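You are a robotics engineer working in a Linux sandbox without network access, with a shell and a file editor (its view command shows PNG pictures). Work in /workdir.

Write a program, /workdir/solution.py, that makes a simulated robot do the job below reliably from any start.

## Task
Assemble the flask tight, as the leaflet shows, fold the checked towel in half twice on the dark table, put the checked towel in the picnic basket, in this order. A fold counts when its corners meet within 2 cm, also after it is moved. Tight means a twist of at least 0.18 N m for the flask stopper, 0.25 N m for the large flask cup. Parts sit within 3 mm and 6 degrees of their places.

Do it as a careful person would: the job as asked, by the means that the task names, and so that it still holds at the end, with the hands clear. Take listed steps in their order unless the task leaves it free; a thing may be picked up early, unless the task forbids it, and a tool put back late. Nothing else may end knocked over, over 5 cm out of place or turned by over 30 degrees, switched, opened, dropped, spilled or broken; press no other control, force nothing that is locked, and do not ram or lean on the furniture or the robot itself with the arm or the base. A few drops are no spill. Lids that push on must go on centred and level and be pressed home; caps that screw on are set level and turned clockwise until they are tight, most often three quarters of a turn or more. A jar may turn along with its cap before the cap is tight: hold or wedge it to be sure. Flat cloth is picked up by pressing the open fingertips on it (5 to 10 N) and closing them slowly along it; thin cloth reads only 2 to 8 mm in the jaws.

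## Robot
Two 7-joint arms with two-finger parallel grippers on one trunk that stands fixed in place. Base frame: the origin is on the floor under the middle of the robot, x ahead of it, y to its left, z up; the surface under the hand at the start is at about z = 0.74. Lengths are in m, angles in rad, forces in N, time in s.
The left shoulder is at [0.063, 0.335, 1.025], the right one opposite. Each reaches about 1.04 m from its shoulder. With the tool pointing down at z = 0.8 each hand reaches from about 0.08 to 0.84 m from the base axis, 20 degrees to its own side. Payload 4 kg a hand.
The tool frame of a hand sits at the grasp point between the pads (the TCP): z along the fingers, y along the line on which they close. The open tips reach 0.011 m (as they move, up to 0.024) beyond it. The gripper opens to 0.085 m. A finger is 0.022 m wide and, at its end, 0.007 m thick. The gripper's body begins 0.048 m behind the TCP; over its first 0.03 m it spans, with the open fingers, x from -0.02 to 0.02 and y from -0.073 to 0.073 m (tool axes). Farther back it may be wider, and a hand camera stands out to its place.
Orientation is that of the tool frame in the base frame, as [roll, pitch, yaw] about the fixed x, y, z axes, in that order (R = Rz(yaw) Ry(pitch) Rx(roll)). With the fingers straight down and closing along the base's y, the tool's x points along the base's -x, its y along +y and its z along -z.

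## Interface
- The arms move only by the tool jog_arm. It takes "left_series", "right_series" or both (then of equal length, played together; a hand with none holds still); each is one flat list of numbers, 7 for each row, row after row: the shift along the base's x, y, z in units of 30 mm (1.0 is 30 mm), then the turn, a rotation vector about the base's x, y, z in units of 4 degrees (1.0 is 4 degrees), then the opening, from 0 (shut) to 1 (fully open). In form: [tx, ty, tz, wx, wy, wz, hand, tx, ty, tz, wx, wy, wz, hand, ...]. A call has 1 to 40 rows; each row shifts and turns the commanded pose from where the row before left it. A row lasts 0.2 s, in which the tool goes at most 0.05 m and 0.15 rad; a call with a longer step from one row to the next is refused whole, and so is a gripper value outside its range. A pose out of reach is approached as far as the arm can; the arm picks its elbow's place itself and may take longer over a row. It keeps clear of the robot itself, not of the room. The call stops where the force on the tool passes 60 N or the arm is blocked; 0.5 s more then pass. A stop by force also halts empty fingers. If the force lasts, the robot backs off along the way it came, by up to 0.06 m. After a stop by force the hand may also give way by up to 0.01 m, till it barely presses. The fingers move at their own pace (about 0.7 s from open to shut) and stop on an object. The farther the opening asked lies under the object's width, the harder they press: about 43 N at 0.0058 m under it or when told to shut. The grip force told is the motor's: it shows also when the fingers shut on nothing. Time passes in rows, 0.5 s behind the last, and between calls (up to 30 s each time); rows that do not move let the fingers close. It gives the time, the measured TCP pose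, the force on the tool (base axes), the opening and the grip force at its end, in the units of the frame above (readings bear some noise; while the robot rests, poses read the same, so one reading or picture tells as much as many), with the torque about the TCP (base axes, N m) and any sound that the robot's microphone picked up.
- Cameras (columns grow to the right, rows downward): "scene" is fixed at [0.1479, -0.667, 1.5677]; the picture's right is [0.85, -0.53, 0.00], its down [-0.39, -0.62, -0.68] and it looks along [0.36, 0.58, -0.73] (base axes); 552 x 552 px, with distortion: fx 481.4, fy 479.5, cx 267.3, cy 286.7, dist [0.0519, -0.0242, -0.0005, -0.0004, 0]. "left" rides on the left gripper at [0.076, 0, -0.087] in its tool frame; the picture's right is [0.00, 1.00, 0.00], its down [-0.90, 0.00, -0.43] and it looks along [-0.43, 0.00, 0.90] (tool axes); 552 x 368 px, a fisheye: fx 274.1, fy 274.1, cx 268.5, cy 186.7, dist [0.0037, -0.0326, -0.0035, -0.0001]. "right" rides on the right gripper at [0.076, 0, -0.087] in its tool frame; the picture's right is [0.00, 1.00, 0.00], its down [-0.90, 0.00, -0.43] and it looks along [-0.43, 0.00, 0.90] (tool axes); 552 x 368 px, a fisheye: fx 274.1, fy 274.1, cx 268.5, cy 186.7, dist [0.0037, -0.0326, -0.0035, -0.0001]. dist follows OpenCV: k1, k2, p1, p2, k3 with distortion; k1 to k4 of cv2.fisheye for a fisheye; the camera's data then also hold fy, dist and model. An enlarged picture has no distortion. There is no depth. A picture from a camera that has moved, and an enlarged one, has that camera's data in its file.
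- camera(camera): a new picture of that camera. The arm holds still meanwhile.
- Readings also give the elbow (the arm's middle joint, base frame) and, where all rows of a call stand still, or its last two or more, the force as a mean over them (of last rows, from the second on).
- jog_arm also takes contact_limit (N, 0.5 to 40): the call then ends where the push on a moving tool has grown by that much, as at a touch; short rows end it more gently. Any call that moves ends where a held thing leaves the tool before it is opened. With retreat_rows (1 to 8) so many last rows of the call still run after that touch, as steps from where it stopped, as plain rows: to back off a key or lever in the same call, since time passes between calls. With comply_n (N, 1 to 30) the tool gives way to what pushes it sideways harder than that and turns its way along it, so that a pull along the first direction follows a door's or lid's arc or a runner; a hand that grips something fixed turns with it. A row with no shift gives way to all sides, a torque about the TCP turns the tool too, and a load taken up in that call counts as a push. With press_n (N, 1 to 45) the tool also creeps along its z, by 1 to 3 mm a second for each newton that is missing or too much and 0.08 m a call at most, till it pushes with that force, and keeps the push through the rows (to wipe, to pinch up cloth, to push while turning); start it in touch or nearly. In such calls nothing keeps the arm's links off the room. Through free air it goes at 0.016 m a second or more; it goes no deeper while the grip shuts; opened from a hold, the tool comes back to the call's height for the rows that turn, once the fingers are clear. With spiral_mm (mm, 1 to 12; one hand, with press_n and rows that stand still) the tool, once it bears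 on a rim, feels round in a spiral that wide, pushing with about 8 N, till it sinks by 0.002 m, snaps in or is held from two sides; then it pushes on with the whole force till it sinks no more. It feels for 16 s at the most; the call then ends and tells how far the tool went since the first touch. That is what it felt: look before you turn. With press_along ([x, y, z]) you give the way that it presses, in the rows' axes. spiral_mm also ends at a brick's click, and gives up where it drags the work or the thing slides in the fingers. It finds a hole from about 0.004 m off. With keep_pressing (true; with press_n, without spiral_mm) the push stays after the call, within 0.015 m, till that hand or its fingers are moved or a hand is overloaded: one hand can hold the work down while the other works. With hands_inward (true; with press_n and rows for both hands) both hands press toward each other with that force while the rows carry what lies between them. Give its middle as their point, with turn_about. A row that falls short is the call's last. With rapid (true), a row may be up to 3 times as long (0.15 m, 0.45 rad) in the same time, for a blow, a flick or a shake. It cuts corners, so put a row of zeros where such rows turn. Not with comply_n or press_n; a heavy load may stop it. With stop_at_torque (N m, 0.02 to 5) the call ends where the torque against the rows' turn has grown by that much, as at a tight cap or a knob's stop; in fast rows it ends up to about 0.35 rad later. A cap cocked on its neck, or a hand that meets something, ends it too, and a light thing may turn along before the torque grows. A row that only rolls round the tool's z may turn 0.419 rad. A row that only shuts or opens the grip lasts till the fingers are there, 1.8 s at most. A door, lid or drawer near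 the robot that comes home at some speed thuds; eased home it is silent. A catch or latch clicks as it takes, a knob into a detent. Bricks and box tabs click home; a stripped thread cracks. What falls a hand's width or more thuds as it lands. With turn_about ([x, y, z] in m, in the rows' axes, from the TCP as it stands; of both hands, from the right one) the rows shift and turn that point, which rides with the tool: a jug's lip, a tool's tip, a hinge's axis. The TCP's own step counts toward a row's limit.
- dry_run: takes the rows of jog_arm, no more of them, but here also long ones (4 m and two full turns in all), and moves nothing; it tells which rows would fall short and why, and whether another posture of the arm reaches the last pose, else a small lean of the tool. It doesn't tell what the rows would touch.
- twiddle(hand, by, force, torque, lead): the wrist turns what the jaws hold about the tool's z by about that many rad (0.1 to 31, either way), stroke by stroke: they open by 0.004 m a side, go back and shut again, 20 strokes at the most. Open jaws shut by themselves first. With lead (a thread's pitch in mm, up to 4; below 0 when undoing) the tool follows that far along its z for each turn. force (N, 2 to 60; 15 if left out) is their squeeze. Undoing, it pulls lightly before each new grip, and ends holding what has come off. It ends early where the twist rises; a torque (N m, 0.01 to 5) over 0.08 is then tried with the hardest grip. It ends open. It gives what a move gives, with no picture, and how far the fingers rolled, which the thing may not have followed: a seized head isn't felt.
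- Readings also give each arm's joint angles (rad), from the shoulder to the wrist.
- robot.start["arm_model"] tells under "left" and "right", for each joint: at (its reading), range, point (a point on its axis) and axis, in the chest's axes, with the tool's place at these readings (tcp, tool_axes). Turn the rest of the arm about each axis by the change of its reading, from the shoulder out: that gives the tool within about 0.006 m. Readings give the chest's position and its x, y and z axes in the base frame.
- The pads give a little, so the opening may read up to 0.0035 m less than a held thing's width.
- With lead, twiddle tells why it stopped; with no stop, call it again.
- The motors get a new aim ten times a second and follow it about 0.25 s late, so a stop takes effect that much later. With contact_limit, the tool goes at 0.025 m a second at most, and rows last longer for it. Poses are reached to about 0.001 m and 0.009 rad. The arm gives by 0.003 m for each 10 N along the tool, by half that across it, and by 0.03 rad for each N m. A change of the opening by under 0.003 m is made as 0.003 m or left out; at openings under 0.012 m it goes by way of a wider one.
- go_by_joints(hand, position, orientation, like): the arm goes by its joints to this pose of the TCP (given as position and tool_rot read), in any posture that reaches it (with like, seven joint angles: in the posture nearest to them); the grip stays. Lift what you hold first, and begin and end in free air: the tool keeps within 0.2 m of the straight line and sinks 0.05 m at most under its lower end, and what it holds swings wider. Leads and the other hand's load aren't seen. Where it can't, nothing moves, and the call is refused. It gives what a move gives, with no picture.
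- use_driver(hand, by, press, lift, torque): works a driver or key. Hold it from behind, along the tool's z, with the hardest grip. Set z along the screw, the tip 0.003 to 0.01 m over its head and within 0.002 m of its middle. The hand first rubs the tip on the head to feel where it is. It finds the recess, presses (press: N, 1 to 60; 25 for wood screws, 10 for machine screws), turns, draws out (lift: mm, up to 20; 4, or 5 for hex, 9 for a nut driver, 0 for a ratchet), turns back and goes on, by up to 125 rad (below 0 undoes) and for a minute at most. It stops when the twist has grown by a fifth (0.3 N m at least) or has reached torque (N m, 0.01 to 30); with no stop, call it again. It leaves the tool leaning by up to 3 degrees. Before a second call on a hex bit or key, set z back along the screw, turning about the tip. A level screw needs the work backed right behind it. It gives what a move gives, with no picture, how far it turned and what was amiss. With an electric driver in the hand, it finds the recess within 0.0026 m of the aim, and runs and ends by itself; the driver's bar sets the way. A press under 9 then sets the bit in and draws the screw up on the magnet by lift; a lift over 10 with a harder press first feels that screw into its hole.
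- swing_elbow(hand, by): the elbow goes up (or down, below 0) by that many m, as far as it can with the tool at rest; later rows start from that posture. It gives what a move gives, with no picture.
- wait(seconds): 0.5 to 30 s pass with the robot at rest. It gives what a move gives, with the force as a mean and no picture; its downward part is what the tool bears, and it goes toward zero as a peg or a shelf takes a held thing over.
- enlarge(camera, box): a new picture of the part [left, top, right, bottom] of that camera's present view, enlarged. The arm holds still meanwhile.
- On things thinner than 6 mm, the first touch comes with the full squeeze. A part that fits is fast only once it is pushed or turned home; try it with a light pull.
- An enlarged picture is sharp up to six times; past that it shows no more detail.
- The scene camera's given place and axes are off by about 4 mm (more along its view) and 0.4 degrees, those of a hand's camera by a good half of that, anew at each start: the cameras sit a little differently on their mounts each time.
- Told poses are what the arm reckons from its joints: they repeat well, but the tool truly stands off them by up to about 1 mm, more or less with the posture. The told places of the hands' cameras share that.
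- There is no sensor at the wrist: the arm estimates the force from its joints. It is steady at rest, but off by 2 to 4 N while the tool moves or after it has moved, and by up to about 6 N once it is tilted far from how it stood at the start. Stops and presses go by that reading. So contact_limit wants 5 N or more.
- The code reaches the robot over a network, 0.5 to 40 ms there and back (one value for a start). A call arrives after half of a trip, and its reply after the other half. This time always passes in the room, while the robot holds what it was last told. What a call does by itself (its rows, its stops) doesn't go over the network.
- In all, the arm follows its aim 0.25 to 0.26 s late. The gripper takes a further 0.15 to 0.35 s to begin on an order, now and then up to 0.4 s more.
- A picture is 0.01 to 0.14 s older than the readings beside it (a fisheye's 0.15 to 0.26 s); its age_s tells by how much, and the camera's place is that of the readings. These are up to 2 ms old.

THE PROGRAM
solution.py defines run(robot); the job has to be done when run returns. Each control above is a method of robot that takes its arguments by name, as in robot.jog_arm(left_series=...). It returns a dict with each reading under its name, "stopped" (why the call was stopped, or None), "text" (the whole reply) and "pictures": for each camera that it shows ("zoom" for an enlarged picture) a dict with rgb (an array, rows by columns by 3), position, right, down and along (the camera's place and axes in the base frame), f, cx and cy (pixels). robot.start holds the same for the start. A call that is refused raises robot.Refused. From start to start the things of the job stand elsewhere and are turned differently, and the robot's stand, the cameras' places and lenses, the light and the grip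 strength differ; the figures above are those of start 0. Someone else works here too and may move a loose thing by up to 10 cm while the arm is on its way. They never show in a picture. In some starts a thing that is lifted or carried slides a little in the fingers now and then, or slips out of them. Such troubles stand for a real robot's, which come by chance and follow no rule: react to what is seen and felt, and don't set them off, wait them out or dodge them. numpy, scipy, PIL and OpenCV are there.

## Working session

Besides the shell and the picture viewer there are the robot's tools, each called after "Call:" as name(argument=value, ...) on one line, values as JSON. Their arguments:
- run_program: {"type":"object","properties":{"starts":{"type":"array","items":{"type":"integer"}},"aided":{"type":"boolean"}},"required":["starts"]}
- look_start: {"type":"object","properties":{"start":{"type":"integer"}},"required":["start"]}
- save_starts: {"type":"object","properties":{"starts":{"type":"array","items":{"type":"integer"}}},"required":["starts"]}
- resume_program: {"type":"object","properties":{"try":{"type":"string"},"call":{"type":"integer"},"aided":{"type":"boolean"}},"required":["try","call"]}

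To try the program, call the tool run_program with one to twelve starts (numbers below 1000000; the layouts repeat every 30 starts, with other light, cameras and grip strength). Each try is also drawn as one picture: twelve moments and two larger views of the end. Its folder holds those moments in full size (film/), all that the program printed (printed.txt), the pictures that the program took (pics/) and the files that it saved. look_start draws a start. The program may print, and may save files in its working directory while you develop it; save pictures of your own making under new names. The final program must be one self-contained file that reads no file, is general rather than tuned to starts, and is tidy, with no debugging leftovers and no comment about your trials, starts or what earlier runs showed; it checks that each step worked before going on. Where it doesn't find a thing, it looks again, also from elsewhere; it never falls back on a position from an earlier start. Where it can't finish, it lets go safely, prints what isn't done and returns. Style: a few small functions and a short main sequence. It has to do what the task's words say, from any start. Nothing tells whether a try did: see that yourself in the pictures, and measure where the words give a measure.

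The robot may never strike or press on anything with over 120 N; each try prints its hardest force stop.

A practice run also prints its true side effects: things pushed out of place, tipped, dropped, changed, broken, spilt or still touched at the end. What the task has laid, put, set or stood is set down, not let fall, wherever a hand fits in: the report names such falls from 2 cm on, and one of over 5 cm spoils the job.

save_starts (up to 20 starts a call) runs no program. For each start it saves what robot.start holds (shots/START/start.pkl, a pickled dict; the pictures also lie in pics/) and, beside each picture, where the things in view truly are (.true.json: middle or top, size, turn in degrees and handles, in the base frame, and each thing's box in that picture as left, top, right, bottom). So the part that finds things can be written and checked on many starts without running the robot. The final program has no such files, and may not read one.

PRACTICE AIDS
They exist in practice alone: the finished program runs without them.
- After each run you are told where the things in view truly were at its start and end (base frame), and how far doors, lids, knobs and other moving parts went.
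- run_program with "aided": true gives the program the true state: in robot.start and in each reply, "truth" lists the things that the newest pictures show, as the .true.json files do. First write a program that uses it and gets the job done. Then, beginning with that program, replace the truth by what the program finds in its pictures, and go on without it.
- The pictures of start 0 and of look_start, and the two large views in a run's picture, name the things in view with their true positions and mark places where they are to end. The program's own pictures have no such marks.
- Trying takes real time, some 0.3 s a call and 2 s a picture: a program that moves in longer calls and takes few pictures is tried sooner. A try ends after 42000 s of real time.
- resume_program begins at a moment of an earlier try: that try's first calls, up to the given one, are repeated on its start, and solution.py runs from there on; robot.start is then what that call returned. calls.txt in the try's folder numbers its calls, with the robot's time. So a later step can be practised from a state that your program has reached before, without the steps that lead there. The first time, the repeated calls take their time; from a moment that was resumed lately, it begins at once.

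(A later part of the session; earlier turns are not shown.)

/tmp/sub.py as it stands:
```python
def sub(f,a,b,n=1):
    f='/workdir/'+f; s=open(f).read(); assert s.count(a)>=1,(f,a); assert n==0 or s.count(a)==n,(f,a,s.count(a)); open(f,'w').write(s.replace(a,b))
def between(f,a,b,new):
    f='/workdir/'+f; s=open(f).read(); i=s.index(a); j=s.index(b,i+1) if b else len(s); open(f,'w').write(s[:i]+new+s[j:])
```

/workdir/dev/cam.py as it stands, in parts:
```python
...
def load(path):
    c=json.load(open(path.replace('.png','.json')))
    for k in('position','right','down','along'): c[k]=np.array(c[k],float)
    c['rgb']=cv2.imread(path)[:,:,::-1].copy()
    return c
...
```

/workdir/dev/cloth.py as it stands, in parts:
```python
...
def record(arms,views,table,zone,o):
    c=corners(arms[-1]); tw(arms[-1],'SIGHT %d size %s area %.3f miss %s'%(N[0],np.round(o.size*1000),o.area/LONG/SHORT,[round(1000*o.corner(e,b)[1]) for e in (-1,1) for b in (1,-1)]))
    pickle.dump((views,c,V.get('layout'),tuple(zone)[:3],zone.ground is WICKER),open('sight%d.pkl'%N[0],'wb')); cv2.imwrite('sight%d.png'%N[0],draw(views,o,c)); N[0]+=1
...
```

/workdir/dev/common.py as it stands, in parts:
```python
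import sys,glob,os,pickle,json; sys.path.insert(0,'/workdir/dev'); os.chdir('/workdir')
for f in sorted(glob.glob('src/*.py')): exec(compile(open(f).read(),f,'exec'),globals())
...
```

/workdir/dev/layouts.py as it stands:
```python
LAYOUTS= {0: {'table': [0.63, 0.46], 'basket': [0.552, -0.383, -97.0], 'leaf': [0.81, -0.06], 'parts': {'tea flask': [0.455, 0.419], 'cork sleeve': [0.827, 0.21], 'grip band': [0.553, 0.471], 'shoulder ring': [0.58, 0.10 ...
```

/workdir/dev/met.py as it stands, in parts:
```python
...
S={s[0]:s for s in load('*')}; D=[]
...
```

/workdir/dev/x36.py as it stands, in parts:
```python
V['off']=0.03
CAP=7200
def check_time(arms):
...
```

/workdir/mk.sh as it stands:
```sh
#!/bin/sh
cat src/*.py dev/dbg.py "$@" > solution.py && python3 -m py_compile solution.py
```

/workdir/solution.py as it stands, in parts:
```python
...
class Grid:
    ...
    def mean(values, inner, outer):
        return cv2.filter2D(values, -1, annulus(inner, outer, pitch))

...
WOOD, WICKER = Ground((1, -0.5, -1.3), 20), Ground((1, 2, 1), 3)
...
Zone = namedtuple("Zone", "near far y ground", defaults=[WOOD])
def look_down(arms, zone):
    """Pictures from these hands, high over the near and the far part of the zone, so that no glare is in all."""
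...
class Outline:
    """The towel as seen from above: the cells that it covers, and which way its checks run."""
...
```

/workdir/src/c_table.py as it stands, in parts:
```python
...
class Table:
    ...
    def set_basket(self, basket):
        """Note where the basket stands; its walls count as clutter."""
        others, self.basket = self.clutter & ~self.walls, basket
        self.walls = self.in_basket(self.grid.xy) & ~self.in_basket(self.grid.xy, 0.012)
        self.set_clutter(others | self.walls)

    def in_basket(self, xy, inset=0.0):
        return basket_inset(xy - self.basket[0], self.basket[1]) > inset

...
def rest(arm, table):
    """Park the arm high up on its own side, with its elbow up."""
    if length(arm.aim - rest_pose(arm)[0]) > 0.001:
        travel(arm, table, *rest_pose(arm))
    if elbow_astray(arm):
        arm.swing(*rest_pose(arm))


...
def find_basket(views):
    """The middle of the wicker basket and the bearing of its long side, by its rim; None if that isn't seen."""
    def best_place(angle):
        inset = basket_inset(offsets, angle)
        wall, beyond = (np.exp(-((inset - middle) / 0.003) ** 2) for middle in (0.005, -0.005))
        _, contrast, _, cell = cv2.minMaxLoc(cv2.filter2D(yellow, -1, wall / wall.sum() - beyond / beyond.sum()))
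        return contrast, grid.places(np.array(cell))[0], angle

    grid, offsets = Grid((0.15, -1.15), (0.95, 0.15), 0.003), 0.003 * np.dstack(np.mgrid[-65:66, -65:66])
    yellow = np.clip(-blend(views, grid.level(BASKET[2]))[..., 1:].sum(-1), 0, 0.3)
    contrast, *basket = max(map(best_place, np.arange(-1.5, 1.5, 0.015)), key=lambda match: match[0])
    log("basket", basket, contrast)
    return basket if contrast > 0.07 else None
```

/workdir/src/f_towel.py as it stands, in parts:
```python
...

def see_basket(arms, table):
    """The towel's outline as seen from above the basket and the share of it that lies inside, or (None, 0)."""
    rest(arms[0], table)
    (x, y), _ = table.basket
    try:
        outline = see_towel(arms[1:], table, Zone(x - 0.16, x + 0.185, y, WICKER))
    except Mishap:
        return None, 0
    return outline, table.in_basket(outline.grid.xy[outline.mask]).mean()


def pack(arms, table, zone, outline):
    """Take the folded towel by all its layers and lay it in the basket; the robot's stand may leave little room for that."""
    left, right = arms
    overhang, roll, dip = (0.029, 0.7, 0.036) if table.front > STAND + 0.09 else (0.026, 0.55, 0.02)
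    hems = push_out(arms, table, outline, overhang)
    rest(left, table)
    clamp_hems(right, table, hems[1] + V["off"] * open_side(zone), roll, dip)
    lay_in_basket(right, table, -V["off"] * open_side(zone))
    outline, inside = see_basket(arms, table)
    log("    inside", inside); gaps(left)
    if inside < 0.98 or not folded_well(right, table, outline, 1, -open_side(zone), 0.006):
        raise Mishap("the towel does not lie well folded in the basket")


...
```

```bash
cd /workdir && cat > /tmp/ed9.py <<'EOF'
import sys; sys.path.insert(0,'/workdir/dev')
from sub import *
F='src/f_towel.py'
between(F,'def see_basket','def pack(','''def see_basket(arms, table):
    """The towel's outline as seen from above the basket and the share of it that lies inside, or (None, 0)."""
    def around_basket():
        x, y = table.basket[0]
        return Zone(x - 0.16, x + 0.185, y, WICKER)

    rest(arms[0], table)
    views = look_down(arms[1:], around_basket())
    table.set_basket(find_basket(views) or table.basket)
    try:
        outline = Outline(views, table, around_basket())
    except Mishap:
        return None, 0
    record(arms, views, table, around_basket(), outline)
    return outline, table.in_basket(outline.grid.xy[outline.mask]).mean()


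''')
sub('src/c_table.py','contrast > 0.07 else','contrast > 0.08 else')
EOF
python3 /tmp/ed9.py; sed -i "s/^V\['off'\]=0.03/V['off']=0.03/" dev/x36.py; ./mk.sh dev/layouts.py dev/cloth.py dev/x36.py; cat > /tmp/fb2.py <<'EOF'
import sys,glob,pickle,json,time,numpy as np,cv2
sys.path.insert(0,'/workdir')
import solution as S
out=[]; S.log=lambda *a: out.append(a); seen=set(); R=[]
for f in sorted(glob.glob('/workdir/runs/*/survey*.pkl'))[::-1]:
    st=int(f.split('start')[1].split('/')[0])
    if st in seen: continue
    try: v=pickle.load(open(f,'rb')); assert len(v)==24; S.find_basket(v)
    except Exception as e: continue
    seen.add(st); _,b,c=out[-1]; T=S.LAYOUTS[st%30]['basket']; R.append((st,*np.round(1000*(b[0]-T[:2])),round(np.degrees(b[1])-T[2]-90,1),round(c,3)))
R=np.array(R); print(len(R),'layouts',len({int(s)%30 for s in R[:,0]}),'max err',np.abs(R[:,1:4]).max(0),'c',np.sort(R[:,4])[:6])
EOF
python3 /tmp/fb2.py
```

```text
36 layouts 22 max err [ 7.  10.   0.7] c [0.114 0.119 0.119 0.12  0.12  0.122]
```

```bash
cd /workdir && sed -i 's/^CAP=7200/CAP=7800/' dev/x36.py && ./mk.sh dev/layouts.py dev/cloth.py dev/x36.py && python3 dev/names.py solution.py && (timeout 500 python3 dev/mock.py 3 10 21 27 2>&1 | tail -12 | cut -c1-200)
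```

```text
undefined []
unused ['json', 'peek_scene', 'prelude', 'resumed', 'slim'] []
Traceback (most recent call last):
  File "/workdir/dev/mock.py", line 71, in <module>
    for a in sys.argv[1:] or range(30): one(*[f(v) for f,v in zip((int,float),str(a).split(':'))])
                                        ~~~^^^^^^^^^^^^^^^^^^^^^^^^^^^^^^^^^^^^^^^^^^^^^^^^^^^^^^^
  File "/workdir/dev/mock.py", line 62, in one
    S.fold_across(arms,t,z,Rect(m-[0.066,0],(0.1565,0.43),t,z)); m=np.mean([S.tips_of(a)[:2] for a in arms],0); S.look_down(arms,z)
    ~~~~~~~~~~~~~^^^^^^^^^^^^^^^^^^^^^^^^^^^^^^^^^^^^^^^^^^^^^^
  File "/workdir/solution.py", line 1917, in fold_across
    holds = {far: (length(fold - hems) - V["inset"], 0.02, -0.37), near: (0.04, 0.018, 0.15)}
                                         ~^^^^^^^^^
KeyError: 'inset'
```

```bash
cd /workdir && sed -i "1s/.*/V['off']=0.03; V['inset']=0.011/" dev/x36.py && ./mk.sh dev/layouts.py dev/cloth.py dev/x36.py && (timeout 550 python3 dev/mock.py 3 10 21 27 29 22 2>&1 | tail -22 | cut -c1-200)
```

```text
21
     front 0.32 far 0.67 y -0.18
     ('fold_lengthwise:>release:', {'left joint': [2.0, 1.1]})
     ('fold_across:follow({arm: [on_ridge(arm, *station) for station in stations] for arm', {'gap': np.float64(0.087)})
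     ('fold_across:carrier.carry([(carrier.middle, LONG / 2 + 0.01, axis) for axis in (ca', {'gap': np.float64(0.085)})
29
     front 0.22 far 0.57 y 0.00
     ('    no stroke',)
     ('    no stroke',)
22
     front 0.42 far 0.78 y 0.00
     ('fold_lengthwise:>release:', {'left reach': np.float64(0.001), 'left span': np.float64(0.74), 'right reach': np.float64(0.001), 'right span': np.float64(0.74)})
     ('look_down:', {'left joint': [2.0, 1.4], 'right joint': [2.0, 1.4]})
```

Call:
run_program(starts=[153,154,158,160,163,164,166,169,171,174,177,179], aided=true)

```text
start 153: the program ran to its end; ended at 3312 s after 1659 calls; force stops 0; side effects: none; picture: runs/088_start153/film.png
truly, at the start (base frame, m): tea flask middle [0.535, 0.273, 0.821], turned 65.0 degrees; cork sleeve middle [0.649, 0.305, 0.77], turned -178.0 degrees; grip band middle [0.628, 0.193, 0.749], turned 81.0 degrees; shoulder ring middle [0.503, 0.511, 0.745], turned -120.0 degrees; leaf infuser middle [0.59, 0.445, 0.765], turned 166.0 degrees; stopper seal middle [0.469, 0.398, 0.746], turned 34.0 degrees; small flask cup middle [0.37, 0.303, 0.764], turned 58.0 degrees; flask stopper middle [0.521, 0.116, 0.751], turned 111.0 degrees; large flask cup middle [0.665, 0.379, 0.771], turned -89.0 degrees; checked towel middle [0.439, -0.036, 0.764], its own corners [[0.468, 0.02, 0.741], [0.533, -0.089, 0.752], [0.464, -0.063, 0.797], [0.417, 0.072, 0.741]], 24% lying open; dark table top [0.53, 0.46, 0.74], turned -90.0 degrees; picnic basket top [0.468, -0.342, 0.745], turned -86.0 degrees; flask leaflet middle [0.714, -0.074, 0.883], turned -90.0 degrees
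truly, at the end (base frame, m): tea flask middle [0.504, 0.535, 0.821], turned 75.0 degrees; cork sleeve middle [0.505, 0.535, 0.8], turned 163.0 degrees; grip band middle [0.505, 0.536, 0.839], turned 28.0 degrees; shoulder ring middle [0.504, 0.535, 0.875], turned -116.0 degrees; large flask cup middle [0.504, 0.535, 0.911], turned 89.0 degrees; checked towel middle [0.482, 0.047, 0.742], its own corners [[0.575, 0.268, 0.742], [0.634, -0.122, 0.745], [0.345, -0.177, 0.747], [0.32, 0.252, 0.749]], 89% lying open; dark table top [0.53, 0.46, 0.74], turned -90.0 degrees; picnic basket top [0.468, -0.342, 0.745], turned -86.0 degrees; flask leaflet middle [0.714, -0.074, 0.883], turned -90.0 degrees; picnic basket middle [0.468, -0.342, 0.767], turned -86.0 degrees; red airlock middle [0.58, 0.593, 0.778], turned -90.0 degrees
the fingers missed the small flask cup; trying again
done; beginning the towel anew
done; beginning the towel anew
the corners of the second fold don't meet; beginning the towel anew
done; beginning the towel anew
the fingers did not get the towel; trying again
the towel did not follow both hands; beginning the towel anew
the fingers did not get the towel; trying again
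the fingers did not get the towel; trying again
Not done: fold the towel, put it in the basket (time).

start 154: the program ran to its end; ended at 2896 s after 1427 calls; force stops 0; side effects: none; picture: runs/088_start154/film.png
truly, at the start (base frame, m): tea flask middle [0.519, 0.052, 0.821], turned 13.0 degrees; cork sleeve middle [0.485, 0.484, 0.77], turned -128.0 degrees; grip band middle [0.765, 0.199, 0.749], turned 159.0 degrees; shoulder ring middle [0.507, 0.333, 0.745], turned -98.0 degrees; leaf infuser middle [0.662, 0.467, 0.765], turned 103.0 degrees; stopper seal middle [0.594, 0.399, 0.746], turned 12.0 degrees; small flask cup middle [0.387, 0.069, 0.764], turned 96.0 degrees; flask stopper middle [0.407, 0.133, 0.751], turned -156.0 degrees; large flask cup middle [0.517, 0.198, 0.771], turned 49.0 degrees; checked towel middle [0.461, -0.112, 0.761], its own corners [[0.455, -0.082, 0.741], [0.551, -0.152, 0.779], [0.477, -0.147, 0.805], [0.409, -0.007, 0.741]], 24% lying open; dark table top [0.58, 0.41, 0.74], turned -90.0 degrees; picnic basket top [0.5, -0.412, 0.745], turned -81.0 degrees; flask leaflet middle [0.764, -0.115, 0.883], turned -90.0 degrees; picnic basket middle [0.5, -0.412, 0.767], turned -81.0 degrees
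truly, at the end (base frame, m): tea flask middle [0.746, 0.459, 0.821], turned 47.0 degrees; cork sleeve middle [0.745, 0.459, 0.8], turned -136.0 degrees; grip band middle [0.746, 0.459, 0.839], turned 1.0 degrees; shoulder ring middle [0.746, 0.459, 0.875], turned -99.0 degrees; large flask cup middle [0.746, 0.459, 0.911], turned -94.0 degrees; checked towel middle [0.498, -0.411, 0.748], its own corners [[0.594, -0.325, 0.75], [0.597, -0.327, 0.751], [0.592, -0.324, 0.755], [0.59, -0.325, 0.746]], 26% lying open; dark table top [0.58, 0.41, 0.74], turned -90.0 degrees; picnic basket top [0.5, -0.412, 0.745], turned -81.0 degrees; picnic basket middle [0.5, -0.412, 0.767], turned -81.0 degrees; yellow vented lid middle [0.415, 0.59, 0.75], turned -90.0 degrees; airlock bell middle [0.51, 0.6, 0.755], turned -90.0 degrees; red airlock middle [0.63, 0.543, 0.778], turned -90.0 degrees; red vented lid middle [0.415, 0.665, 0.75], turned -90.0 degrees; blue airlock middle [0.63, 0.605, 0.778], turned -90.0 degrees; airlock bell middle [0.51, 0.67, 0.755], turned -90.0 degrees; yellow airlock middle [0.63, 0.667, 0.778], turned -90.0 degrees
the left arm was stopped on its way; trying again
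the corners of the second fold don't meet; beginning the towel anew
done; beginning the towel anew
done; beginning the towel anew

start 158: the program ran to its end; ended at 2382 s after 1182 calls; force stops 0; side effects: none; picture: runs/088_start158/film.png
truly, at the start (base frame, m): tea flask middle [0.517, 0.285, 0.821], turned -152.0 degrees; cork sleeve middle [0.658, 0.515, 0.77], turned 53.0 degrees; grip band middle [0.492, 0.154, 0.749], turned 80.0 degrees; shoulder ring middle [0.517, 0.507, 0.745], turned 157.0 degrees; leaf infuser middle [0.593, 0.41, 0.765], turned -35.0 degrees; stopper seal middle [0.434, 0.341, 0.746], turned 5.0 degrees; small flask cup middle [0.602, 0.123, 0.764], turned 174.0 degrees; flask stopper middle [0.602, 0.279, 0.751], turned -54.0 degrees; large flask cup middle [0.421, 0.45, 0.771], turned -73.0 degrees; checked towel middle [0.537, -0.03, 0.764], its own corners [[0.537, 0.011, 0.741], [0.627, -0.073, 0.774], [0.541, -0.035, 0.796], [0.461, 0.062, 0.741]], 22% lying open; dark table top [0.58, 0.51, 0.74], turned -90.0 degrees; picnic basket top [0.501, -0.314, 0.745], turned -87.0 degrees; flask leaflet middle [0.755, -0.058, 0.883], turned -90.0 degrees; picnic basket middle [0.501, -0.314, 0.767], turned -87.0 degrees; red airlock middle [0.63, 0.643, 0.778], turned -90.0 degrees; yellow vented lid middle [0.415, 0.69, 0.75], turned -90.0 degrees
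truly, at the end (base frame, m): tea flask middle [0.505, 0.551, 0.821], turned 162.0 degrees; cork sleeve middle [0.505, 0.551, 0.8], turned 62.0 degrees; grip band middle [0.505, 0.551, 0.839], turned 153.0 degrees; shoulder ring middle [0.505, 0.551, 0.875], turned 86.0 degrees; large flask cup middle [0.505, 0.551, 0.911], turned 50.0 degrees; checked towel middle [0.497, -0.311, 0.749], its own corners [[0.593, -0.237, 0.767], [0.596, -0.235, 0.746], [0.597, -0.231, 0.749], [0.599, -0.233, 0.75]], 26% lying open; dark table top [0.58, 0.51, 0.74], turned -90.0 degrees; picnic basket top [0.501, -0.314, 0.745], turned -87.0 degrees; picnic basket middle [0.501, -0.314, 0.767], turned -87.0 degrees; yellow vented lid middle [0.415, 0.69, 0.75], turned -90.0 degrees; red airlock middle [0.63, 0.643, 0.778], turned -90.0 degrees; airlock bell middle [0.51, 0.7, 0.755], turned -90.0 degrees
done; beginning the towel anew
done; beginning the towel anew

start 160: the program ran to its end; ended at 599 s after 366 calls; force stops 0; side effects: flask large cup on the floor; picture: runs/088_start160/film.png
truly, at the start (base frame, m): tea flask middle [0.381, 0.576, 0.821], turned -138.0 degrees; cork sleeve middle [0.571, 0.578, 0.77], turned -44.0 degrees; grip band middle [0.655, 0.423, 0.749], turned 121.0 degrees; shoulder ring middle [0.45, 0.469, 0.745], turned -96.0 degrees; leaf infuser middle [0.7, 0.544, 0.765], turned -175.0 degrees; stopper seal middle [0.468, 0.6, 0.746], turned 11.0 degrees; small flask cup middle [0.573, 0.494, 0.764], turned 87.0 degrees; flask stopper middle [0.57, 0.21, 0.751], turned 7.0 degrees; large flask cup middle [0.375, 0.381, 0.771], turned 101.0 degrees; checked towel middle [0.473, 0.101, 0.763], its own corners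 [[0.474, 0.151, 0.741], [0.536, 0.076, 0.778], [0.483, 0.091, 0.795], [0.385, 0.195, 0.741]], 24% lying open; dark table top [0.58, 0.61, 0.74], turned -90.0 degrees; picnic basket top [0.609, -0.241, 0.745], turned -87.0 degrees; red airlock middle [0.63, 0.743, 0.778], turned -90.0 degrees; flask leaflet middle [0.704, 0.102, 0.883], turned -92.0 degrees; yellow vented lid middle [0.415, 0.79, 0.75], turned -90.0 degrees; airlock bell middle [0.51, 0.8, 0.755], turned -90.0 degrees
truly, at the end (base frame, m): tea flask middle [0.503, 0.37, 0.821], turned -169.0 degrees; cork sleeve middle [0.504, 0.37, 0.8], turned -86.0 degrees; grip band middle [0.504, 0.37, 0.839], turned 105.0 degrees; shoulder ring middle [0.503, 0.369, 0.875], turned -109.0 degrees; small flask cup middle [0.503, 0.37, 0.914], turned 89.0 degrees; large flask cup middle [0.711, -0.332, 0.027], turned -18.0 degrees; checked towel middle [0.473, 0.101, 0.763], its own corners [[0.474, 0.151, 0.741], [0.536, 0.076, 0.778], [0.483, 0.091, 0.795], [0.385, 0.195, 0.741]], 24% lying open; dark table top [0.58, 0.61, 0.74], turned -90.0 degrees; picnic basket top [0.609, -0.241, 0.745], turned -87.0 degrees; red airlock middle [0.63, 0.743, 0.778], turned -90.0 degrees; blue airlock middle [0.63, 0.805, 0.778], turned -90.0 degrees; yellow airlock middle [0.63, 0.867, 0.778], turned -90.0 degrees; drying block middle [0.63, 0.805, 0.753], turned -90.0 degrees; airlock bell middle [0.51, 0.8, 0.755], turned -90.0 degrees; airlock bell middle [0.51, 0.87, 0.755], turned -90.0 degrees; yellow vented lid middle [0.415, 0.79, 0.75], turned -90.0 degrees
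the fingers missed the small flask cup; trying again
the left arm was stopped on its way; trying again
the left arm was stopped on its way; trying again
Not done: assemble the flask, fold the towel, put it in the basket (the large flask cup is nowhere to be seen).

start 163: the program ran to its end; ended at 3240 s after 1626 calls; force stops 0; side effects: none; picture: runs/088_start163/film.png
truly, at the start (base frame, m): tea flask middle [0.696, 0.4, 0.821], turned -51.0 degrees; cork sleeve middle [0.457, 0.668, 0.77], turned 179.0 degrees; grip band middle [0.588, 0.185, 0.749], turned -87.0 degrees; shoulder ring middle [0.521, 0.494, 0.745], turned -107.0 degrees; leaf infuser middle [0.504, 0.412, 0.765], turned -176.0 degrees; stopper seal middle [0.426, 0.482, 0.746], turned -109.0 degrees; small flask cup middle [0.596, 0.276, 0.764], turned 167.0 degrees; flask stopper middle [0.417, 0.289, 0.751], turned -150.0 degrees; large flask cup middle [0.656, 0.536, 0.771], turned 46.0 degrees; checked towel middle [0.59, 0.006, 0.762], its own corners [[0.622, 0.047, 0.741], [0.637, -0.063, 0.777], [0.595, -0.035, 0.794], [0.53, 0.065, 0.741]], 27% lying open; dark table top [0.63, 0.56, 0.74], turned -90.0 degrees; picnic basket top [0.658, -0.281, 0.745], turned -84.0 degrees
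truly, at the end (base frame, m): tea flask middle [0.624, 0.581, 0.821], turned -57.0 degrees; cork sleeve middle [0.624, 0.581, 0.8], turned 151.0 degrees; grip band middle [0.625, 0.582, 0.839], turned -101.0 degrees; shoulder ring middle [0.624, 0.58, 0.875], turned 138.0 degrees; large flask cup middle [0.624, 0.581, 0.911], turned -154.0 degrees; checked towel middle [0.578, 0.082, 0.743], its own corners [[0.463, -0.151, 0.741], [0.422, 0.276, 0.752], [0.626, 0.308, 0.753], [0.635, -0.113, 0.755]], 78% lying open; dark table top [0.63, 0.56, 0.74], turned -90.0 degrees; picnic basket top [0.658, -0.281, 0.745], turned -84.0 degrees; flask leaflet middle [0.774, 0.119, 0.883], turned -93.0 degrees; picnic basket middle [0.658, -0.281, 0.767], turned -84.0 degrees; red airlock middle [0.68, 0.693, 0.778], turned -90.0 degrees
the cork sleeve slid in the fingers; trying again
done; beginning the towel anew
the corners of the second fold don't meet; beginning the towel anew
done; beginning the towel anew
Not done: fold the towel, put it in the basket (time).

start 164: the program ran to its end; ended at 3160 s after 1568 calls; force stops 0; side effects: none; picture: runs/088_start164/film.png
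truly, at the start (base frame, m): tea flask middle [0.593, 0.175, 0.821], turned -14.0 degrees; cork sleeve middle [0.474, 0.526, 0.77], turned -84.0 degrees; grip band middle [0.498, 0.15, 0.749], turned -60.0 degrees; shoulder ring middle [0.421, 0.246, 0.745], turned -30.0 degrees; leaf infuser middle [0.582, 0.416, 0.765], turned 172.0 degrees; stopper seal middle [0.395, 0.48, 0.746], turned 55.0 degrees; small flask cup middle [0.667, 0.425, 0.764], turned -128.0 degrees; flask stopper middle [0.615, 0.553, 0.751], turned -94.0 degrees; large flask cup middle [0.526, 0.335, 0.771], turned -72.0 degrees; checked towel middle [0.529, -0.058, 0.763], its own corners [[0.532, -0.036, 0.741], [0.606, -0.103, 0.781], [0.504, -0.086, 0.81], [0.49, 0.063, 0.741]], 26% lying open; dark table top [0.58, 0.51, 0.74], turned -90.0 degrees; picnic basket top [0.499, -0.373, 0.745], turned -88.0 degrees; flask leaflet middle [0.766, -0.007, 0.883], turned -90.0 degrees; picnic basket middle [0.499, -0.373, 0.767], turned -88.0 degrees
truly, at the end (base frame, m): tea flask middle [0.565, 0.49, 0.821], turned 0.0 degrees; cork sleeve middle [0.565, 0.491, 0.8], turned -93.0 degrees; grip band middle [0.565, 0.491, 0.839], turned 43.0 degrees; shoulder ring middle [0.565, 0.49, 0.875], turned 30.0 degrees; large flask cup middle [0.565, 0.49, 0.911], turned 38.0 degrees; checked towel middle [0.502, -0.368, 0.749], its own corners [[0.603, -0.29, 0.75], [0.605, -0.293, 0.75], [0.6, -0.29, 0.757], [0.601, -0.288, 0.746]], 26% lying open; dark table top [0.58, 0.51, 0.74], turned -90.0 degrees; picnic basket top [0.499, -0.373, 0.745], turned -88.0 degrees; picnic basket middle [0.499, -0.373, 0.767], turned -88.0 degrees; yellow vented lid middle [0.415, 0.69, 0.75], turned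 -90.0 degrees; red airlock middle [0.63, 0.643, 0.778], turned -90.0 degrees; airlock bell middle [0.51, 0.7, 0.755], turned -90.0 degrees
the corners of the second fold don't meet; beginning the towel anew
the corners of the second fold don't meet; beginning the towel anew
the corners of the second fold don't meet; beginning the towel anew

start 166: the program ran to its end; ended at 3258 s after 1449 calls; force stops 0; side effects: none; picture: runs/088_start166/film.png
truly, at the start (base frame, m): tea flask middle [0.568, 0.369, 0.821], turned -153.0 degrees; cork sleeve middle [0.55, 0.044, 0.77], turned 85.0 degrees; grip band middle [0.439, 0.459, 0.749], turned -89.0 degrees; shoulder ring middle [0.398, 0.36, 0.745], turned -64.0 degrees; leaf infuser middle [0.496, 0.267, 0.765], turned -171.0 degrees; stopper seal middle [0.671, 0.3, 0.746], turned 101.0 degrees; small flask cup middle [0.46, 0.058, 0.764], turned 155.0 degrees; flask stopper middle [0.37, 0.17, 0.751], turned 26.0 degrees; large flask cup middle [0.468, 0.173, 0.771], turned 143.0 degrees; checked towel middle [0.447, -0.24, 0.762], its own corners [[0.447, -0.212, 0.741], [0.523, -0.366, 0.741], [0.454, -0.258, 0.809], [0.38, -0.13, 0.741]], 27% lying open; dark table top [0.53, 0.36, 0.74], turned -90.0 degrees; picnic basket top [0.44, -0.484, 0.745], turned -92.0 degrees; flask leaflet middle [0.714, -0.165, 0.883], turned -90.0 degrees
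truly, at the end (base frame, m): tea flask middle [0.491, 0.476, 0.821], turned -151.0 degrees; cork sleeve middle [0.491, 0.477, 0.8], turned 134.0 degrees; grip band middle [0.491, 0.478, 0.839], turned -16.0 degrees; shoulder ring middle [0.491, 0.477, 0.875], turned -65.0 degrees; large flask cup middle [0.491, 0.476, 0.911], turned -14.0 degrees; checked towel middle [0.437, 0.073, 0.743], its own corners [[0.394, -0.136, 0.749], [0.366, 0.27, 0.771], [0.583, 0.28, 0.754], [0.556, -0.137, 0.756]], 80% lying open; dark table top [0.53, 0.36, 0.74], turned -90.0 degrees; picnic basket top [0.44, -0.484, 0.745], turned -92.0 degrees; yellow vented lid middle [0.365, 0.54, 0.75], turned -90.0 degrees; flask leaflet middle [0.714, -0.165, 0.883], turned -90.0 degrees; airlock bell middle [0.46, 0.55, 0.755], turned -90.0 degrees; red airlock middle [0.58, 0.493, 0.778], turned -90.0 degrees; picnic basket middle [0.44, -0.484, 0.767], turned -92.0 degrees; red vented lid middle [0.365, 0.615, 0.75], turned -90.0 degrees; blue airlock middle [0.58, 0.555, 0.778], turned -90.0 degrees; drying block middle [0.58, 0.555, 0.753], turned -90.0 degrees
the fingers did not get the towel; trying again
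done; beginning the towel anew
the towel did not follow both hands; trying again
the right arm was stopped on its way; beginning the towel anew
the towel did not follow both hands; trying again
the corners of the second fold don't meet; beginning the towel anew
the corners of the second fold don't meet; beginning the towel anew
Not done: fold the towel, put it in the basket (time).

start 169: the program ran to its end; ended at 3238 s after 1563 calls; force stops 0; side effects: none; picture: runs/088_start169/film.png
truly, at the start (base frame, m): tea flask middle [0.487, 0.413, 0.821], turned 30.0 degrees; cork sleeve middle [0.514, 0.315, 0.77], turned 24.0 degrees; grip band middle [0.643, 0.377, 0.749], turned -122.0 degrees; shoulder ring middle [0.668, 0.251, 0.745], turned -30.0 degrees; leaf infuser middle [0.31, 0.01, 0.765], turned 172.0 degrees; stopper seal middle [0.508, 0.104, 0.746], turned 13.0 degrees; small flask cup middle [0.532, 0.03, 0.764], turned 139.0 degrees; flask stopper middle [0.343, 0.18, 0.751], turned -2.0 degrees; large flask cup middle [0.477, 0.2, 0.771], turned 90.0 degrees; checked towel middle [0.45, -0.216, 0.763], its own corners [[0.463, -0.171, 0.741], [0.532, -0.266, 0.775], [0.451, -0.222, 0.798], [0.401, -0.108, 0.741]], 24% lying open; dark table top [0.53, 0.36, 0.74], turned -90.0 degrees; picnic basket top [0.537, -0.42, 0.745], turned -86.0 degrees; flask leaflet middle [0.662, -0.059, 0.883], turned -90.0 degrees; red airlock middle [0.58, 0.493, 0.778], turned -90.0 degrees; blue airlock middle [0.58, 0.555, 0.778], turned -90.0 degrees; airlock bell middle [0.46, 0.55, 0.755], turned -90.0 degrees
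truly, at the end (base frame, m): tea flask middle [0.491, 0.476, 0.821], turned 33.0 degrees; cork sleeve middle [0.492, 0.477, 0.8], turned 86.0 degrees; grip band middle [0.492, 0.476, 0.839], turned -111.0 degrees; shoulder ring middle [0.491, 0.476, 0.875], turned -33.0 degrees; large flask cup middle [0.491, 0.476, 0.911], turned -63.0 degrees; checked towel middle [0.537, -0.424, 0.749], its own corners [[0.638, -0.354, 0.763], [0.636, -0.351, 0.753], [0.641, -0.347, 0.757], [0.641, -0.357, 0.755]], 27% lying open; dark table top [0.53, 0.36, 0.74], turned -90.0 degrees; picnic basket top [0.537, -0.42, 0.745], turned -86.0 degrees; airlock bell middle [0.46, 0.55, 0.755], turned -90.0 degrees; red airlock middle [0.58, 0.493, 0.778], turned -90.0 degrees; yellow vented lid middle [0.365, 0.54, 0.75], turned -90.0 degrees; blue airlock middle [0.58, 0.555, 0.778], turned -90.0 degrees; picnic basket middle [0.537, -0.42, 0.767], turned -86.0 degrees; airlock bell middle [0.46, 0.62, 0.755], turned -90.0 degrees; red vented lid middle [0.365, 0.615, 0.75], turned -90.0 degrees; yellow airlock middle [0.58, 0.617, 0.778], turned -90.0 degrees
the shoulder ring slid in the fingers; trying again
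the fingers did not get the towel; trying again
done; beginning the towel anew
the towel did not follow both hands; trying again
the corners of the second fold don't meet; beginning the towel anew

start 171: the program ran to its end; ended at 3092 s after 1451 calls; force stops 0; side effects: none; picture: runs/088_start171/film.png
truly, at the start (base frame, m): tea flask middle [0.706, -0.241, 0.821], turned 68.0 degrees; cork sleeve middle [0.659, -0.045, 0.77], turned 108.0 degrees; grip band middle [0.606, -0.37, 0.749], turned 127.0 degrees; shoulder ring middle [0.545, -0.215, 0.745], turned -152.0 degrees; leaf infuser middle [0.581, 0.064, 0.765], turned -137.0 degrees; stopper seal middle [0.597, -0.137, 0.746], turned -46.0 degrees; small flask cup middle [0.422, 0.036, 0.764], turned -177.0 degrees; flask stopper middle [0.462, -0.341, 0.751], turned 5.0 degrees; large flask cup middle [0.491, -0.037, 0.771], turned 13.0 degrees; checked towel middle [0.465, -0.547, 0.763], its own corners [[0.482, -0.486, 0.741], [0.564, -0.601, 0.792], [0.47, -0.572, 0.803], [0.427, -0.438, 0.741]], 25% lying open; dark table top [0.58, 0.01, 0.74], turned -90.0 degrees; picnic basket top [0.528, -0.856, 0.745], turned -90.0 degrees; red airlock middle [0.63, 0.143, 0.778], turned -90.0 degrees; blue airlock middle [0.63, 0.205, 0.778], turned -90.0 degrees; airlock bell middle [0.51, 0.2, 0.755], turned -90.0 degrees; yellow vented lid middle [0.415, 0.19, 0.75], turned -90.0 degrees
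truly, at the end (base frame, m): tea flask middle [0.776, 0.267, 0.821], turned 68.0 degrees; cork sleeve middle [0.776, 0.268, 0.8], turned 179.0 degrees; grip band middle [0.776, 0.268, 0.839], turned 21.0 degrees; shoulder ring middle [0.776, 0.267, 0.875], turned -101.0 degrees; large flask cup middle [0.776, 0.267, 0.911], turned -117.0 degrees; checked towel middle [0.528, -0.858, 0.749], its own corners [[0.635, -0.928, 0.747], [0.638, -0.919, 0.752], [0.634, -0.922, 0.762], [0.63, -0.931, 0.747]], 26% lying open; dark table top [0.58, 0.01, 0.74], turned -90.0 degrees; picnic basket top [0.528, -0.856, 0.745], turned -90.0 degrees; bottle stand middle [0.52, 0.54, 0.755], turned -90.0 degrees; blue vented lid middle [0.415, 0.34, 0.75], turned -90.0 degrees; airlock bell middle [0.51, 0.34, 0.755], turned -90.0 degrees; red vented lid middle [0.415, 0.265, 0.75], turned -90.0 degrees; airlock bell middle [0.51, 0.27, 0.755], turned -90.0 degrees; flask leaflet middle [0.759, -0.511, 0.883], turned -90.0 degrees; fermenting leaflet middle [0.754, 0.54, 0.88], turned -90.0 degrees
the grip band slid in the fingers; trying again
the shoulder ring slid in the fingers; trying again
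the flask stopper got out of reach; trying again
done; beginning the towel anew
the towel did not follow both hands; trying again
the hands were stopped on their way to the towel; trying again
the hands were stopped on their way to the towel; trying again
the hands were stopped on their way to the towel; trying again
the hands were stopped on their way to the towel; trying again
the hands were stopped on their way to the towel; trying again
the hands were stopped on their way to the towel; trying again
the hands were stopped on their way to the towel; trying again
the hands were stopped on their way to the towel; trying again
the hands were stopped on their way to the towel; trying again
the hands were stopped on their way to the towel; trying again
the hands were stopped on their way to the towel; trying again
the hands were stopped on their way to the towel; trying again
the corners of the second fold don't meet; beginning the towel anew

start 174: the program ran to its end; ended at 3117 s after 1488 calls; force stops 0; side effects: none; picture: runs/088_start174/film.png
truly, at the start (base frame, m): tea flask middle [0.716, 0.185, 0.821], turned -144.0 degrees; cork sleeve middle [0.474, 0.353, 0.77], turned 40.0 degrees; grip band middle [0.557, 0.164, 0.749], turned 9.0 degrees; shoulder ring middle [0.463, 0.459, 0.745], turned -51.0 degrees; leaf infuser middle [0.389, 0.22, 0.765], turned 8.0 degrees; stopper seal middle [0.74, 0.319, 0.746], turned 114.0 degrees; small flask cup middle [0.561, 0.477, 0.764], turned 22.0 degrees; flask stopper middle [0.46, 0.18, 0.751], turned 178.0 degrees; large flask cup middle [0.604, 0.36, 0.771], turned 41.0 degrees; checked towel middle [0.506, -0.169, 0.765], its own corners [[0.546, -0.113, 0.743], [0.55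, -0.266, 0.787], [0.499, -0.181, 0.787], [0.474, -0.057, 0.741]], 22% lying open; dark table top [0.58, 0.41, 0.74], turned -90.0 degrees; picnic basket top [0.508, -0.428, 0.745], turned -93.0 degrees; red airlock middle [0.63, 0.543, 0.778], turned -90.0 degrees; flask leaflet middle [0.761, -0.131, 0.883], turned -91.0 degrees; airlock bell middle [0.51, 0.6, 0.755], turned -90.0 degrees; yellow vented lid middle [0.415, 0.59, 0.75], turned -90.0 degrees
truly, at the end (base frame, m): tea flask middle [0.7, 0.475, 0.821], turned -136.0 degrees; cork sleeve middle [0.7, 0.474, 0.8], turned 48.0 degrees; grip band middle [0.699, 0.474, 0.839], turned 30.0 degrees; shoulder ring middle [0.699, 0.475, 0.875], turned -70.0 degrees; large flask cup middle [0.7, 0.475, 0.911], turned 157.0 degrees; checked towel middle [0.614, 0.019, 0.746], its own corners [[0.687, 0.267, 0.779], [0.483, -0.039, 0.762], [0.649, -0.246, 0.744], [0.472, 0.092, 0.754]], 51% lying open; dark table top [0.58, 0.41, 0.74], turned -90.0 degrees; picnic basket top [0.508, -0.428, 0.745], turned -93.0 degrees; flask leaflet middle [0.761, -0.131, 0.883], turned -91.0 degrees; picnic basket middle [0.508, -0.428, 0.767], turned -93.0 degrees; red airlock middle [0.63, 0.543, 0.778], turned -90.0 degrees; blue airlock middle [0.63, 0.605, 0.778], turned -90.0 degrees; drying block middle [0.63, 0.605, 0.753], turned -90.0 degrees; airlock bell middle [0.51, 0.6, 0.755], turned -90.0 degrees
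the fingers did not get the towel; trying again
the fingers did not get the towel; trying again
the fingers did not get the towel; trying again
the towel did not follow both hands; trying again
the towel did not follow both hands; beginning the towel anew
the corners of the second fold don't meet; beginning the towel anew
the corners of the second fold don't meet; beginning the towel anew
Not done: fold the towel, put it in the basket (time).

start 177: the program ran to its end; ended at 3130 s after 1516 calls; force stops 0; side effects: none; picture: runs/088_start177/film.png
truly, at the start (base frame, m): tea flask middle [0.813, 0.266, 0.821], turned 76.0 degrees; cork sleeve middle [0.435, 0.329, 0.77], turned -69.0 degrees; grip band middle [0.589, 0.125, 0.749], turned 62.0 degrees; shoulder ring middle [0.651, 0.224, 0.745], turned -152.0 degrees; leaf infuser middle [0.421, 0.144, 0.765], turned -66.0 degrees; stopper seal middle [0.556, 0.47, 0.746], turned 156.0 degrees; small flask cup middle [0.683, 0.363, 0.764], turned 53.0 degrees; flask stopper middle [0.517, 0.237, 0.751], turned -102.0 degrees; large flask cup middle [0.778, 0.441, 0.771], turned 13.0 degrees; checked towel middle [0.565, -0.089, 0.764], its own corners [[0.571, -0.02, 0.741], [0.663, -0.098, 0.765], [0.574, -0.092, 0.807], [0.473, 0.01, 0.741]], 24% lying open; dark table top [0.63, 0.46, 0.74], turned -90.0 degrees; picnic basket top [0.547, -0.406, 0.745], turned -96.0 degrees; red airlock middle [0.68, 0.593, 0.778], turned -90.0 degrees; airlock bell middle [0.56, 0.65, 0.755], turned -90.0 degrees; yellow vented lid middle [0.465, 0.64, 0.75], turned -90.0 degrees; blue airlock middle [0.68, 0.655, 0.778], turned -90.0 degrees
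truly, at the end (base frame, m): tea flask middle [0.463, 0.561, 0.821], turned 81.0 degrees; cork sleeve middle [0.462, 0.561, 0.8], turned -35.0 degrees; grip band middle [0.463, 0.562, 0.839], turned 143.0 degrees; shoulder ring middle [0.462, 0.561, 0.875], turned 124.0 degrees; large flask cup middle [0.463, 0.561, 0.911], turned -172.0 degrees; checked towel middle [0.506, 0.014, 0.745], its own corners [[0.4, -0.053, 0.741], [0.438, -0.069, 0.743], [0.429, -0.088, 0.742], [0.405, -0.049, 0.745]], 27% lying open; dark table top [0.63, 0.46, 0.74], turned -90.0 degrees; picnic basket top [0.547, -0.406, 0.745], turned -96.0 degrees; flask leaflet middle [0.763, -0.061, 0.883], turned -89.0 degrees; picnic basket middle [0.547, -0.406, 0.767], turned -96.0 degrees
the towel did not follow both hands; trying again
done; beginning the towel anew
the corners of the second fold don't meet; beginning the towel anew
the corners of the second fold don't meet; beginning the towel anew
Not done: fold the towel, put it in the basket (time).

start 179: the program ran to its end; ended at 3462 s after 1767 calls; force stops 12, the hardest at 60 N; side effects: picnic towel on the floor; picture: runs/088_start179/film.png
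truly, at the start (base frame, m): tea flask middle [0.539, -0.053, 0.821], turned -166.0 degrees; cork sleeve middle [0.582, 0.069, 0.77], turned -106.0 degrees; grip band middle [0.282, 0.222, 0.749], turned 81.0 degrees; shoulder ring middle [0.572, 0.21, 0.745], turned -8.0 degrees; leaf infuser middle [0.48, 0.101, 0.765], turned 62.0 degrees; stopper seal middle [0.489, -0.178, 0.746], turned 41.0 degrees; small flask cup middle [0.339, -0.15, 0.764], turned 10.0 degrees; flask stopper middle [0.653, 0.144, 0.751], turned -77.0 degrees; large flask cup middle [0.403, 0.09, 0.771], turned 106.0 degrees; checked towel middle [0.39, -0.349, 0.763], its own corners [[0.41, -0.282, 0.741], [0.461, -0.457, 0.741], [0.375, -0.369, 0.815], [0.358, -0.236, 0.741]], 26% lying open; dark table top [0.48, 0.21, 0.74], turned -90.0 degrees; picnic basket top [0.426, -0.602, 0.745], turned -90.0 degrees; flask leaflet middle [0.664, -0.315, 0.883], turned -90.0 degrees; picnic basket middle [0.426, -0.602, 0.767], turned -90.0 degrees
truly, at the end (base frame, m): tea flask middle [0.467, 0.303, 0.821], turned 175.0 degrees; cork sleeve middle [0.468, 0.303, 0.8], turned -88.0 degrees; grip band middle [0.467, 0.303, 0.839], turned 131.0 degrees; shoulder ring middle [0.467, 0.303, 0.875], turned -44.0 degrees; large flask cup middle [0.467, 0.303, 0.911], turned -85.0 degrees; dark table top [0.48, 0.21, 0.74], turned -90.0 degrees; picnic basket top [0.426, -0.602, 0.745], turned -90.0 degrees; picnic basket middle [0.426, -0.602, 0.767], turned -90.0 degrees; ball holder middle [0.375, -1.15, 0.75], turned -90.0 degrees
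the fingers did not get the towel; trying again
the fingers did not get the towel; trying again
the fingers did not get the towel; trying again
the fingers did not get the towel; trying again
the fingers did not get the towel; trying again
the fingers did not get the towel; trying again
the fingers did not get the towel; trying again
the fingers did not get the towel; trying again
the fingers did not get the towel; trying again
the fingers did not get the towel; trying again
the fingers did not get the towel; trying again
the fingers did not get the towel; trying again
the fingers did not get the towel; trying again
the fingers did not get the towel; trying again
the fingers did not get the towel; trying again
the fingers did not get the towel; trying again
the fingers did not get the towel; trying again
the fingers did not get the towel; trying again
the fingers did not get the towel; trying again
the fingers did not get the towel; trying again
the fingers did not get the towel; trying again
the towel would not lie flat; beginning the towel anew
the fingers did not get the towel; trying again
the fingers did not get the towel; trying again
the fingers did not get the towel; trying again
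the fingers did not get the towel; trying again
the fingers did not get the towel; trying again
the fingers did not get the towel; trying again
the fingers did not get the towel; trying again
the fingers did not get the towel; trying again
the fingers did not get the towel; trying again
the fingers did not get the towel; trying again
the fingers did not get the towel; trying again
the fingers did not get the towel; trying again
the fingers did not get the towel; trying again
the fingers did not get the towel; trying again
the fingers did not get the towel; trying again
the fingers did not get the towel; trying again
the fingers did not get the towel; trying again
the fingers did not get the towel; trying again
the fingers did not get the towel; trying again
Not done: fold the towel, put it in the basket (time).
```

```bash
cd /workdir; python3 /tmp/z3.py 088 2>&1 | cut -c1-220; grep -c DEVERR runs/088*/log.txt | tr '\n' ' '
```

```text
153.0 k1 n6 241s flat[1,1,11,13] | S[2,1,1,1] 4 9 aim -3.6 | [5,1,4,2] xy 8 G 9 est 15(l11,h12) cl4.4 | [11,6,8,7] xy 5 G 5 est 17(l16,h11) >> done
153.1 k0 n7 276s flat[1,1,15,11] | S[8,2,6,1] 4 3 aim -2.7 | [11,1,10,3] xy 6 G 11 est 18(l14,h14) cl4.4 | [18,7,18,11] xy 7 G 11 est 18(l16,h13) >> done
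153.2 k1 n6 255s flat[11,1,1,4] | S[13,2,7,1] 10 7 aim -3.3 | [19,3,11,3] xy 40 G 43 est 47(l43,h32) >> second fold don't meet
153.3 k0 n6 190s flat[9,1,3,11] | S[10,7,5,4] 9 6 aim -3.1 | [15,1,8,3] xy 20 G 23 est 18(l17,h12) cl4.4 | [22,6,13,6] xy 19 G 24 est 18(l14,h15) >> done
153.4 k1 n10 463s flat[1,1,8,1] | S[2,2,1,2] 2 8 aim -2.0 >>  not follow both hands
153.5 k0
154.0 k0 n8 369s flat[8,4,17,15] | S[10,6,1,1] 9 8 aim 0.6 | [11,1,1,2] xy 32 G 32 est 32(l32,h11) >> second fold don't meet
154.1 k1 n4 159s flat[13,8,18,15] | S[16,11,1,4] 15 11 aim -0.8 | [22,1,9,6] xy 6 G 21 est 16(l11,h13) cl4.8 | [29,6,17,10] xy 10 G 25 est 15(l11,h12) >> done
154.2 k0 n11 542s flat[2,13,12,16] | S[6,17,1,1] 7 16 aim -1.4 | [11,1,4,4] xy 10 G 11 est 17(l14,h13) cl5.3 | [16,6,10,9] xy 13 G 14 est 21(l20,h13) >> done
154.3 k1 n9 351s flat[1,10,14,12] | S[2,15,1,1] 1 15 aim -1.1 | [7,1,3,4] xy 13 G 14 est 20(l16,h15) cl4.4 | [15,6,11,10] xy 7 G 9 est 16(l12,h13)
158.0 k0 n8 318s flat[1,11,15,16] | S[2,13,1,1] 3 14 aim -0.2 | [4,1,3,2] xy 7 G 7 est 17(l17,h6) cl4.0 | [7,6,8,8] xy 13 G 13 est 18(l18,h4) >> done
158.1 k1 n10 568s flat[9,14,17,16] | S[11,16,1,1] 10 17 aim -0.8 | [13,1,4,2] xy 7 G 13 est 16(l15,h10) cl5.9 | [19,6,10,8] xy 6 G 13 est 15(l12,h11) >> done
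158.2 k0 n5 221s flat[13,11,17,15] | S[17,13,1,1] 16 14 aim 0.5 | [20,1,3,3] xy 7 G 19 est 20(l14,h17) cl4.7 | [27,6,10,9] xy 7 G 21 est 8(l8,h3)
163.0 k0 n6 247s flat[7,10,9,10] | S[9,16,2,1] 7 16 aim -0.9 | [19,1,9,8] xy 11 G 21 est 15(l13,h11) cl4.5 | [25,6,15,12] xy 6 G 19 est 17(l11,h15) >> done
163.1 k1 n7 318s flat[9,7,1,10] | S[12,9,1,1] 11 9 aim -2.8 | [17,1,7,3] xy 35 G 37 est 26(l26,h1) >> second fold don't meet
163.2 k0 n11 455s flat[10,19,24,3] | S[26,24,20,1] 8 25 aim -6.3 | [27,1,23,10] xy 11 G 26 est 13(l9,h11) cl4.0 | [23,6,22,11] xy 8 G 17 est 13(l8,h11) >> done
163.3 k1
164.0 k1 n13 606s flat[14,8,9,22] | S[17,16,1,11] 16 9 aim -2.8 | [22,5,9,1] xy 10 G 21 est 27(l15,h24) >> second fold don't meet
164.1 k0 n14 613s flat[1,1,3,2] | S[3,14,1,10] 3 19 aim -0.8 | [19,6,17,2] xy 19 G 21 est 24(l14,h21) >> second fold don't meet
164.2 k1 n11 486s flat[10,12,24,12] | S[15,14,1,1] 16 13 aim -5.3 | [23,1,8,9] xy 35 G 36 >> second fold don't meet
164.3 k0 n7 234s flat[1,4,24,12] | S[8,8,1,1] 7 11 aim -2.3 | [10,1,4,5] xy 11 G 12 est 21(l13,h18) cl5.3 | [17,6,10,10] xy 6 G 11 est 18(l9,h17)
166.0 k0 n6 420s flat[13,1,17,1] | S[15,5,1,3] 15 4 aim -1.2 | [15,1,3,2] xy 5 G 14 est 17(l13,h14) cl4.8 | [26,6,8,7] xy 7 G 20 est 15(l15,h4) >> done
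166.1 k1 >> was stopped on its way
166.2 k0 n11 550s flat[25,1,13,11] | S[28,5,1,1] 29 4 aim -2.1 | [25,3,1,10] xy 49 G 52 >> second fold don't meet
166.3 k1 n8 313s flat[6,1,1,1] | S[19,5,14,8] 13 9 aim -4.0 | [14,5,19,1] xy 18 G 22 est 37(l24,h32) >> second fold don't meet
166.4 k0
169.0 k1 n9 433s flat[9,1,15,13] | S[12,2,1,4] 12 9 aim 1.1 | [15,6,6,5] xy 12 G 15 est 16(l9,h14) cl4.8 | [26,11,13,13] xy 5 G 15 est 18(l9,h17) >> done
169.1 k0 n10 530s flat[8,-6,4,2] | S[11,2,1,2] 10 12 aim -1.2 | [26,8,5,8] xy 14 G 23 est 26(l11,h25) >> second fold don't meet
169.2 k1 n23 1048s flat[9,1,29,7] | S[11,3,1,1] 10 11 aim 0.9 | [18,7,8,12] xy 10 G 13 est 13(l13,h8) cl4.4 | [23,13,15,17] xy 10 G 10 est 20(l11,h18)
171.0 k0 n4 163s flat[1,1,11,14] | S[3,2,1,1] 8 3 aim -2.0 | [2,6,3,5] xy 9 G 9 est 16(l16,h6) cl5.1 | [11,13,9,10] xy 15 G 15 est 17(l17,h6) >> done
171.1 k1 n22 774s flat[1,2,11,24] | S[9,2,5,1] 5 4 aim -2.8 | [1,7,1,5] xy 17 G 18 est 21(l21,h7) >> second fold don't meet
171.2 k0 n14 816s flat[10,4,19,26] | S[16,8,5,1] 12 7 aim -4.2 | [1,15,1,4] xy 7 G 14 est 16(l12,h13) cl4.4 | [7,22,7,12] xy 14 G 17 est 18(l14,h14)
174.0 k0 n13 787s flat[1,3,10,18] | S[8,4,6,1] 17 4 aim -6.8 >>  not follow both hands
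174.1 k1 n15 734s flat[1,4,3,9] | S[8,9,5,1] 3 10 aim -4.1 | [9,9,9,3] xy 65 G 65 >> second fold don't meet
174.2 k0 n10 515s flat[12,18,4,1] | S[20,20,12,6] 12 16 aim -4.1 | [23,1,15,2] xy 13 G 24 est 23(l12,h21) >> second fold don't meet
174.3 k1
177.0 k1 n10 426s flat[1,1,13,11] | S[6,16,1,15] 5 14 aim 1.5 | [16,7,9,1] xy 20 G 21 est 20(l10,h18) cl4.5 | [24,8,15,6] xy 12 G 20 est 20(l13,h17) >> done
177.1 k0 n7 277s flat[9,11,15,31] | S[13,15,1,11] 13 4 aim -1.7 | [18,1,7,1] xy 18 G 25 est 24(l24,h8) >> second fold don't meet
177.2 k1 n25 1301s flat[1,7,1,1] | S[4,13,2,8] 11 13 aim -0.7 | [10,4,4,4] xy 49 G 49 >> second fold don't meet
179.0 k0 >> wel would not lie flat
179.1 k1
runs/088_start153/log.txt:0 runs/088_start154/log.txt:0 runs/088_start158/log.txt:0 runs/088_start160/log.txt:0 runs/088_start163/log.txt:0 runs/088_start164/log.txt:0 runs/088_start166/log.txt:0 runs/088_start169/log.txt:0 runs/088_start171/log.txt:0 runs/088_start174/log.txt:0 runs/088_start177/log.txt:0 runs/088_start179/log.txt:0 
```

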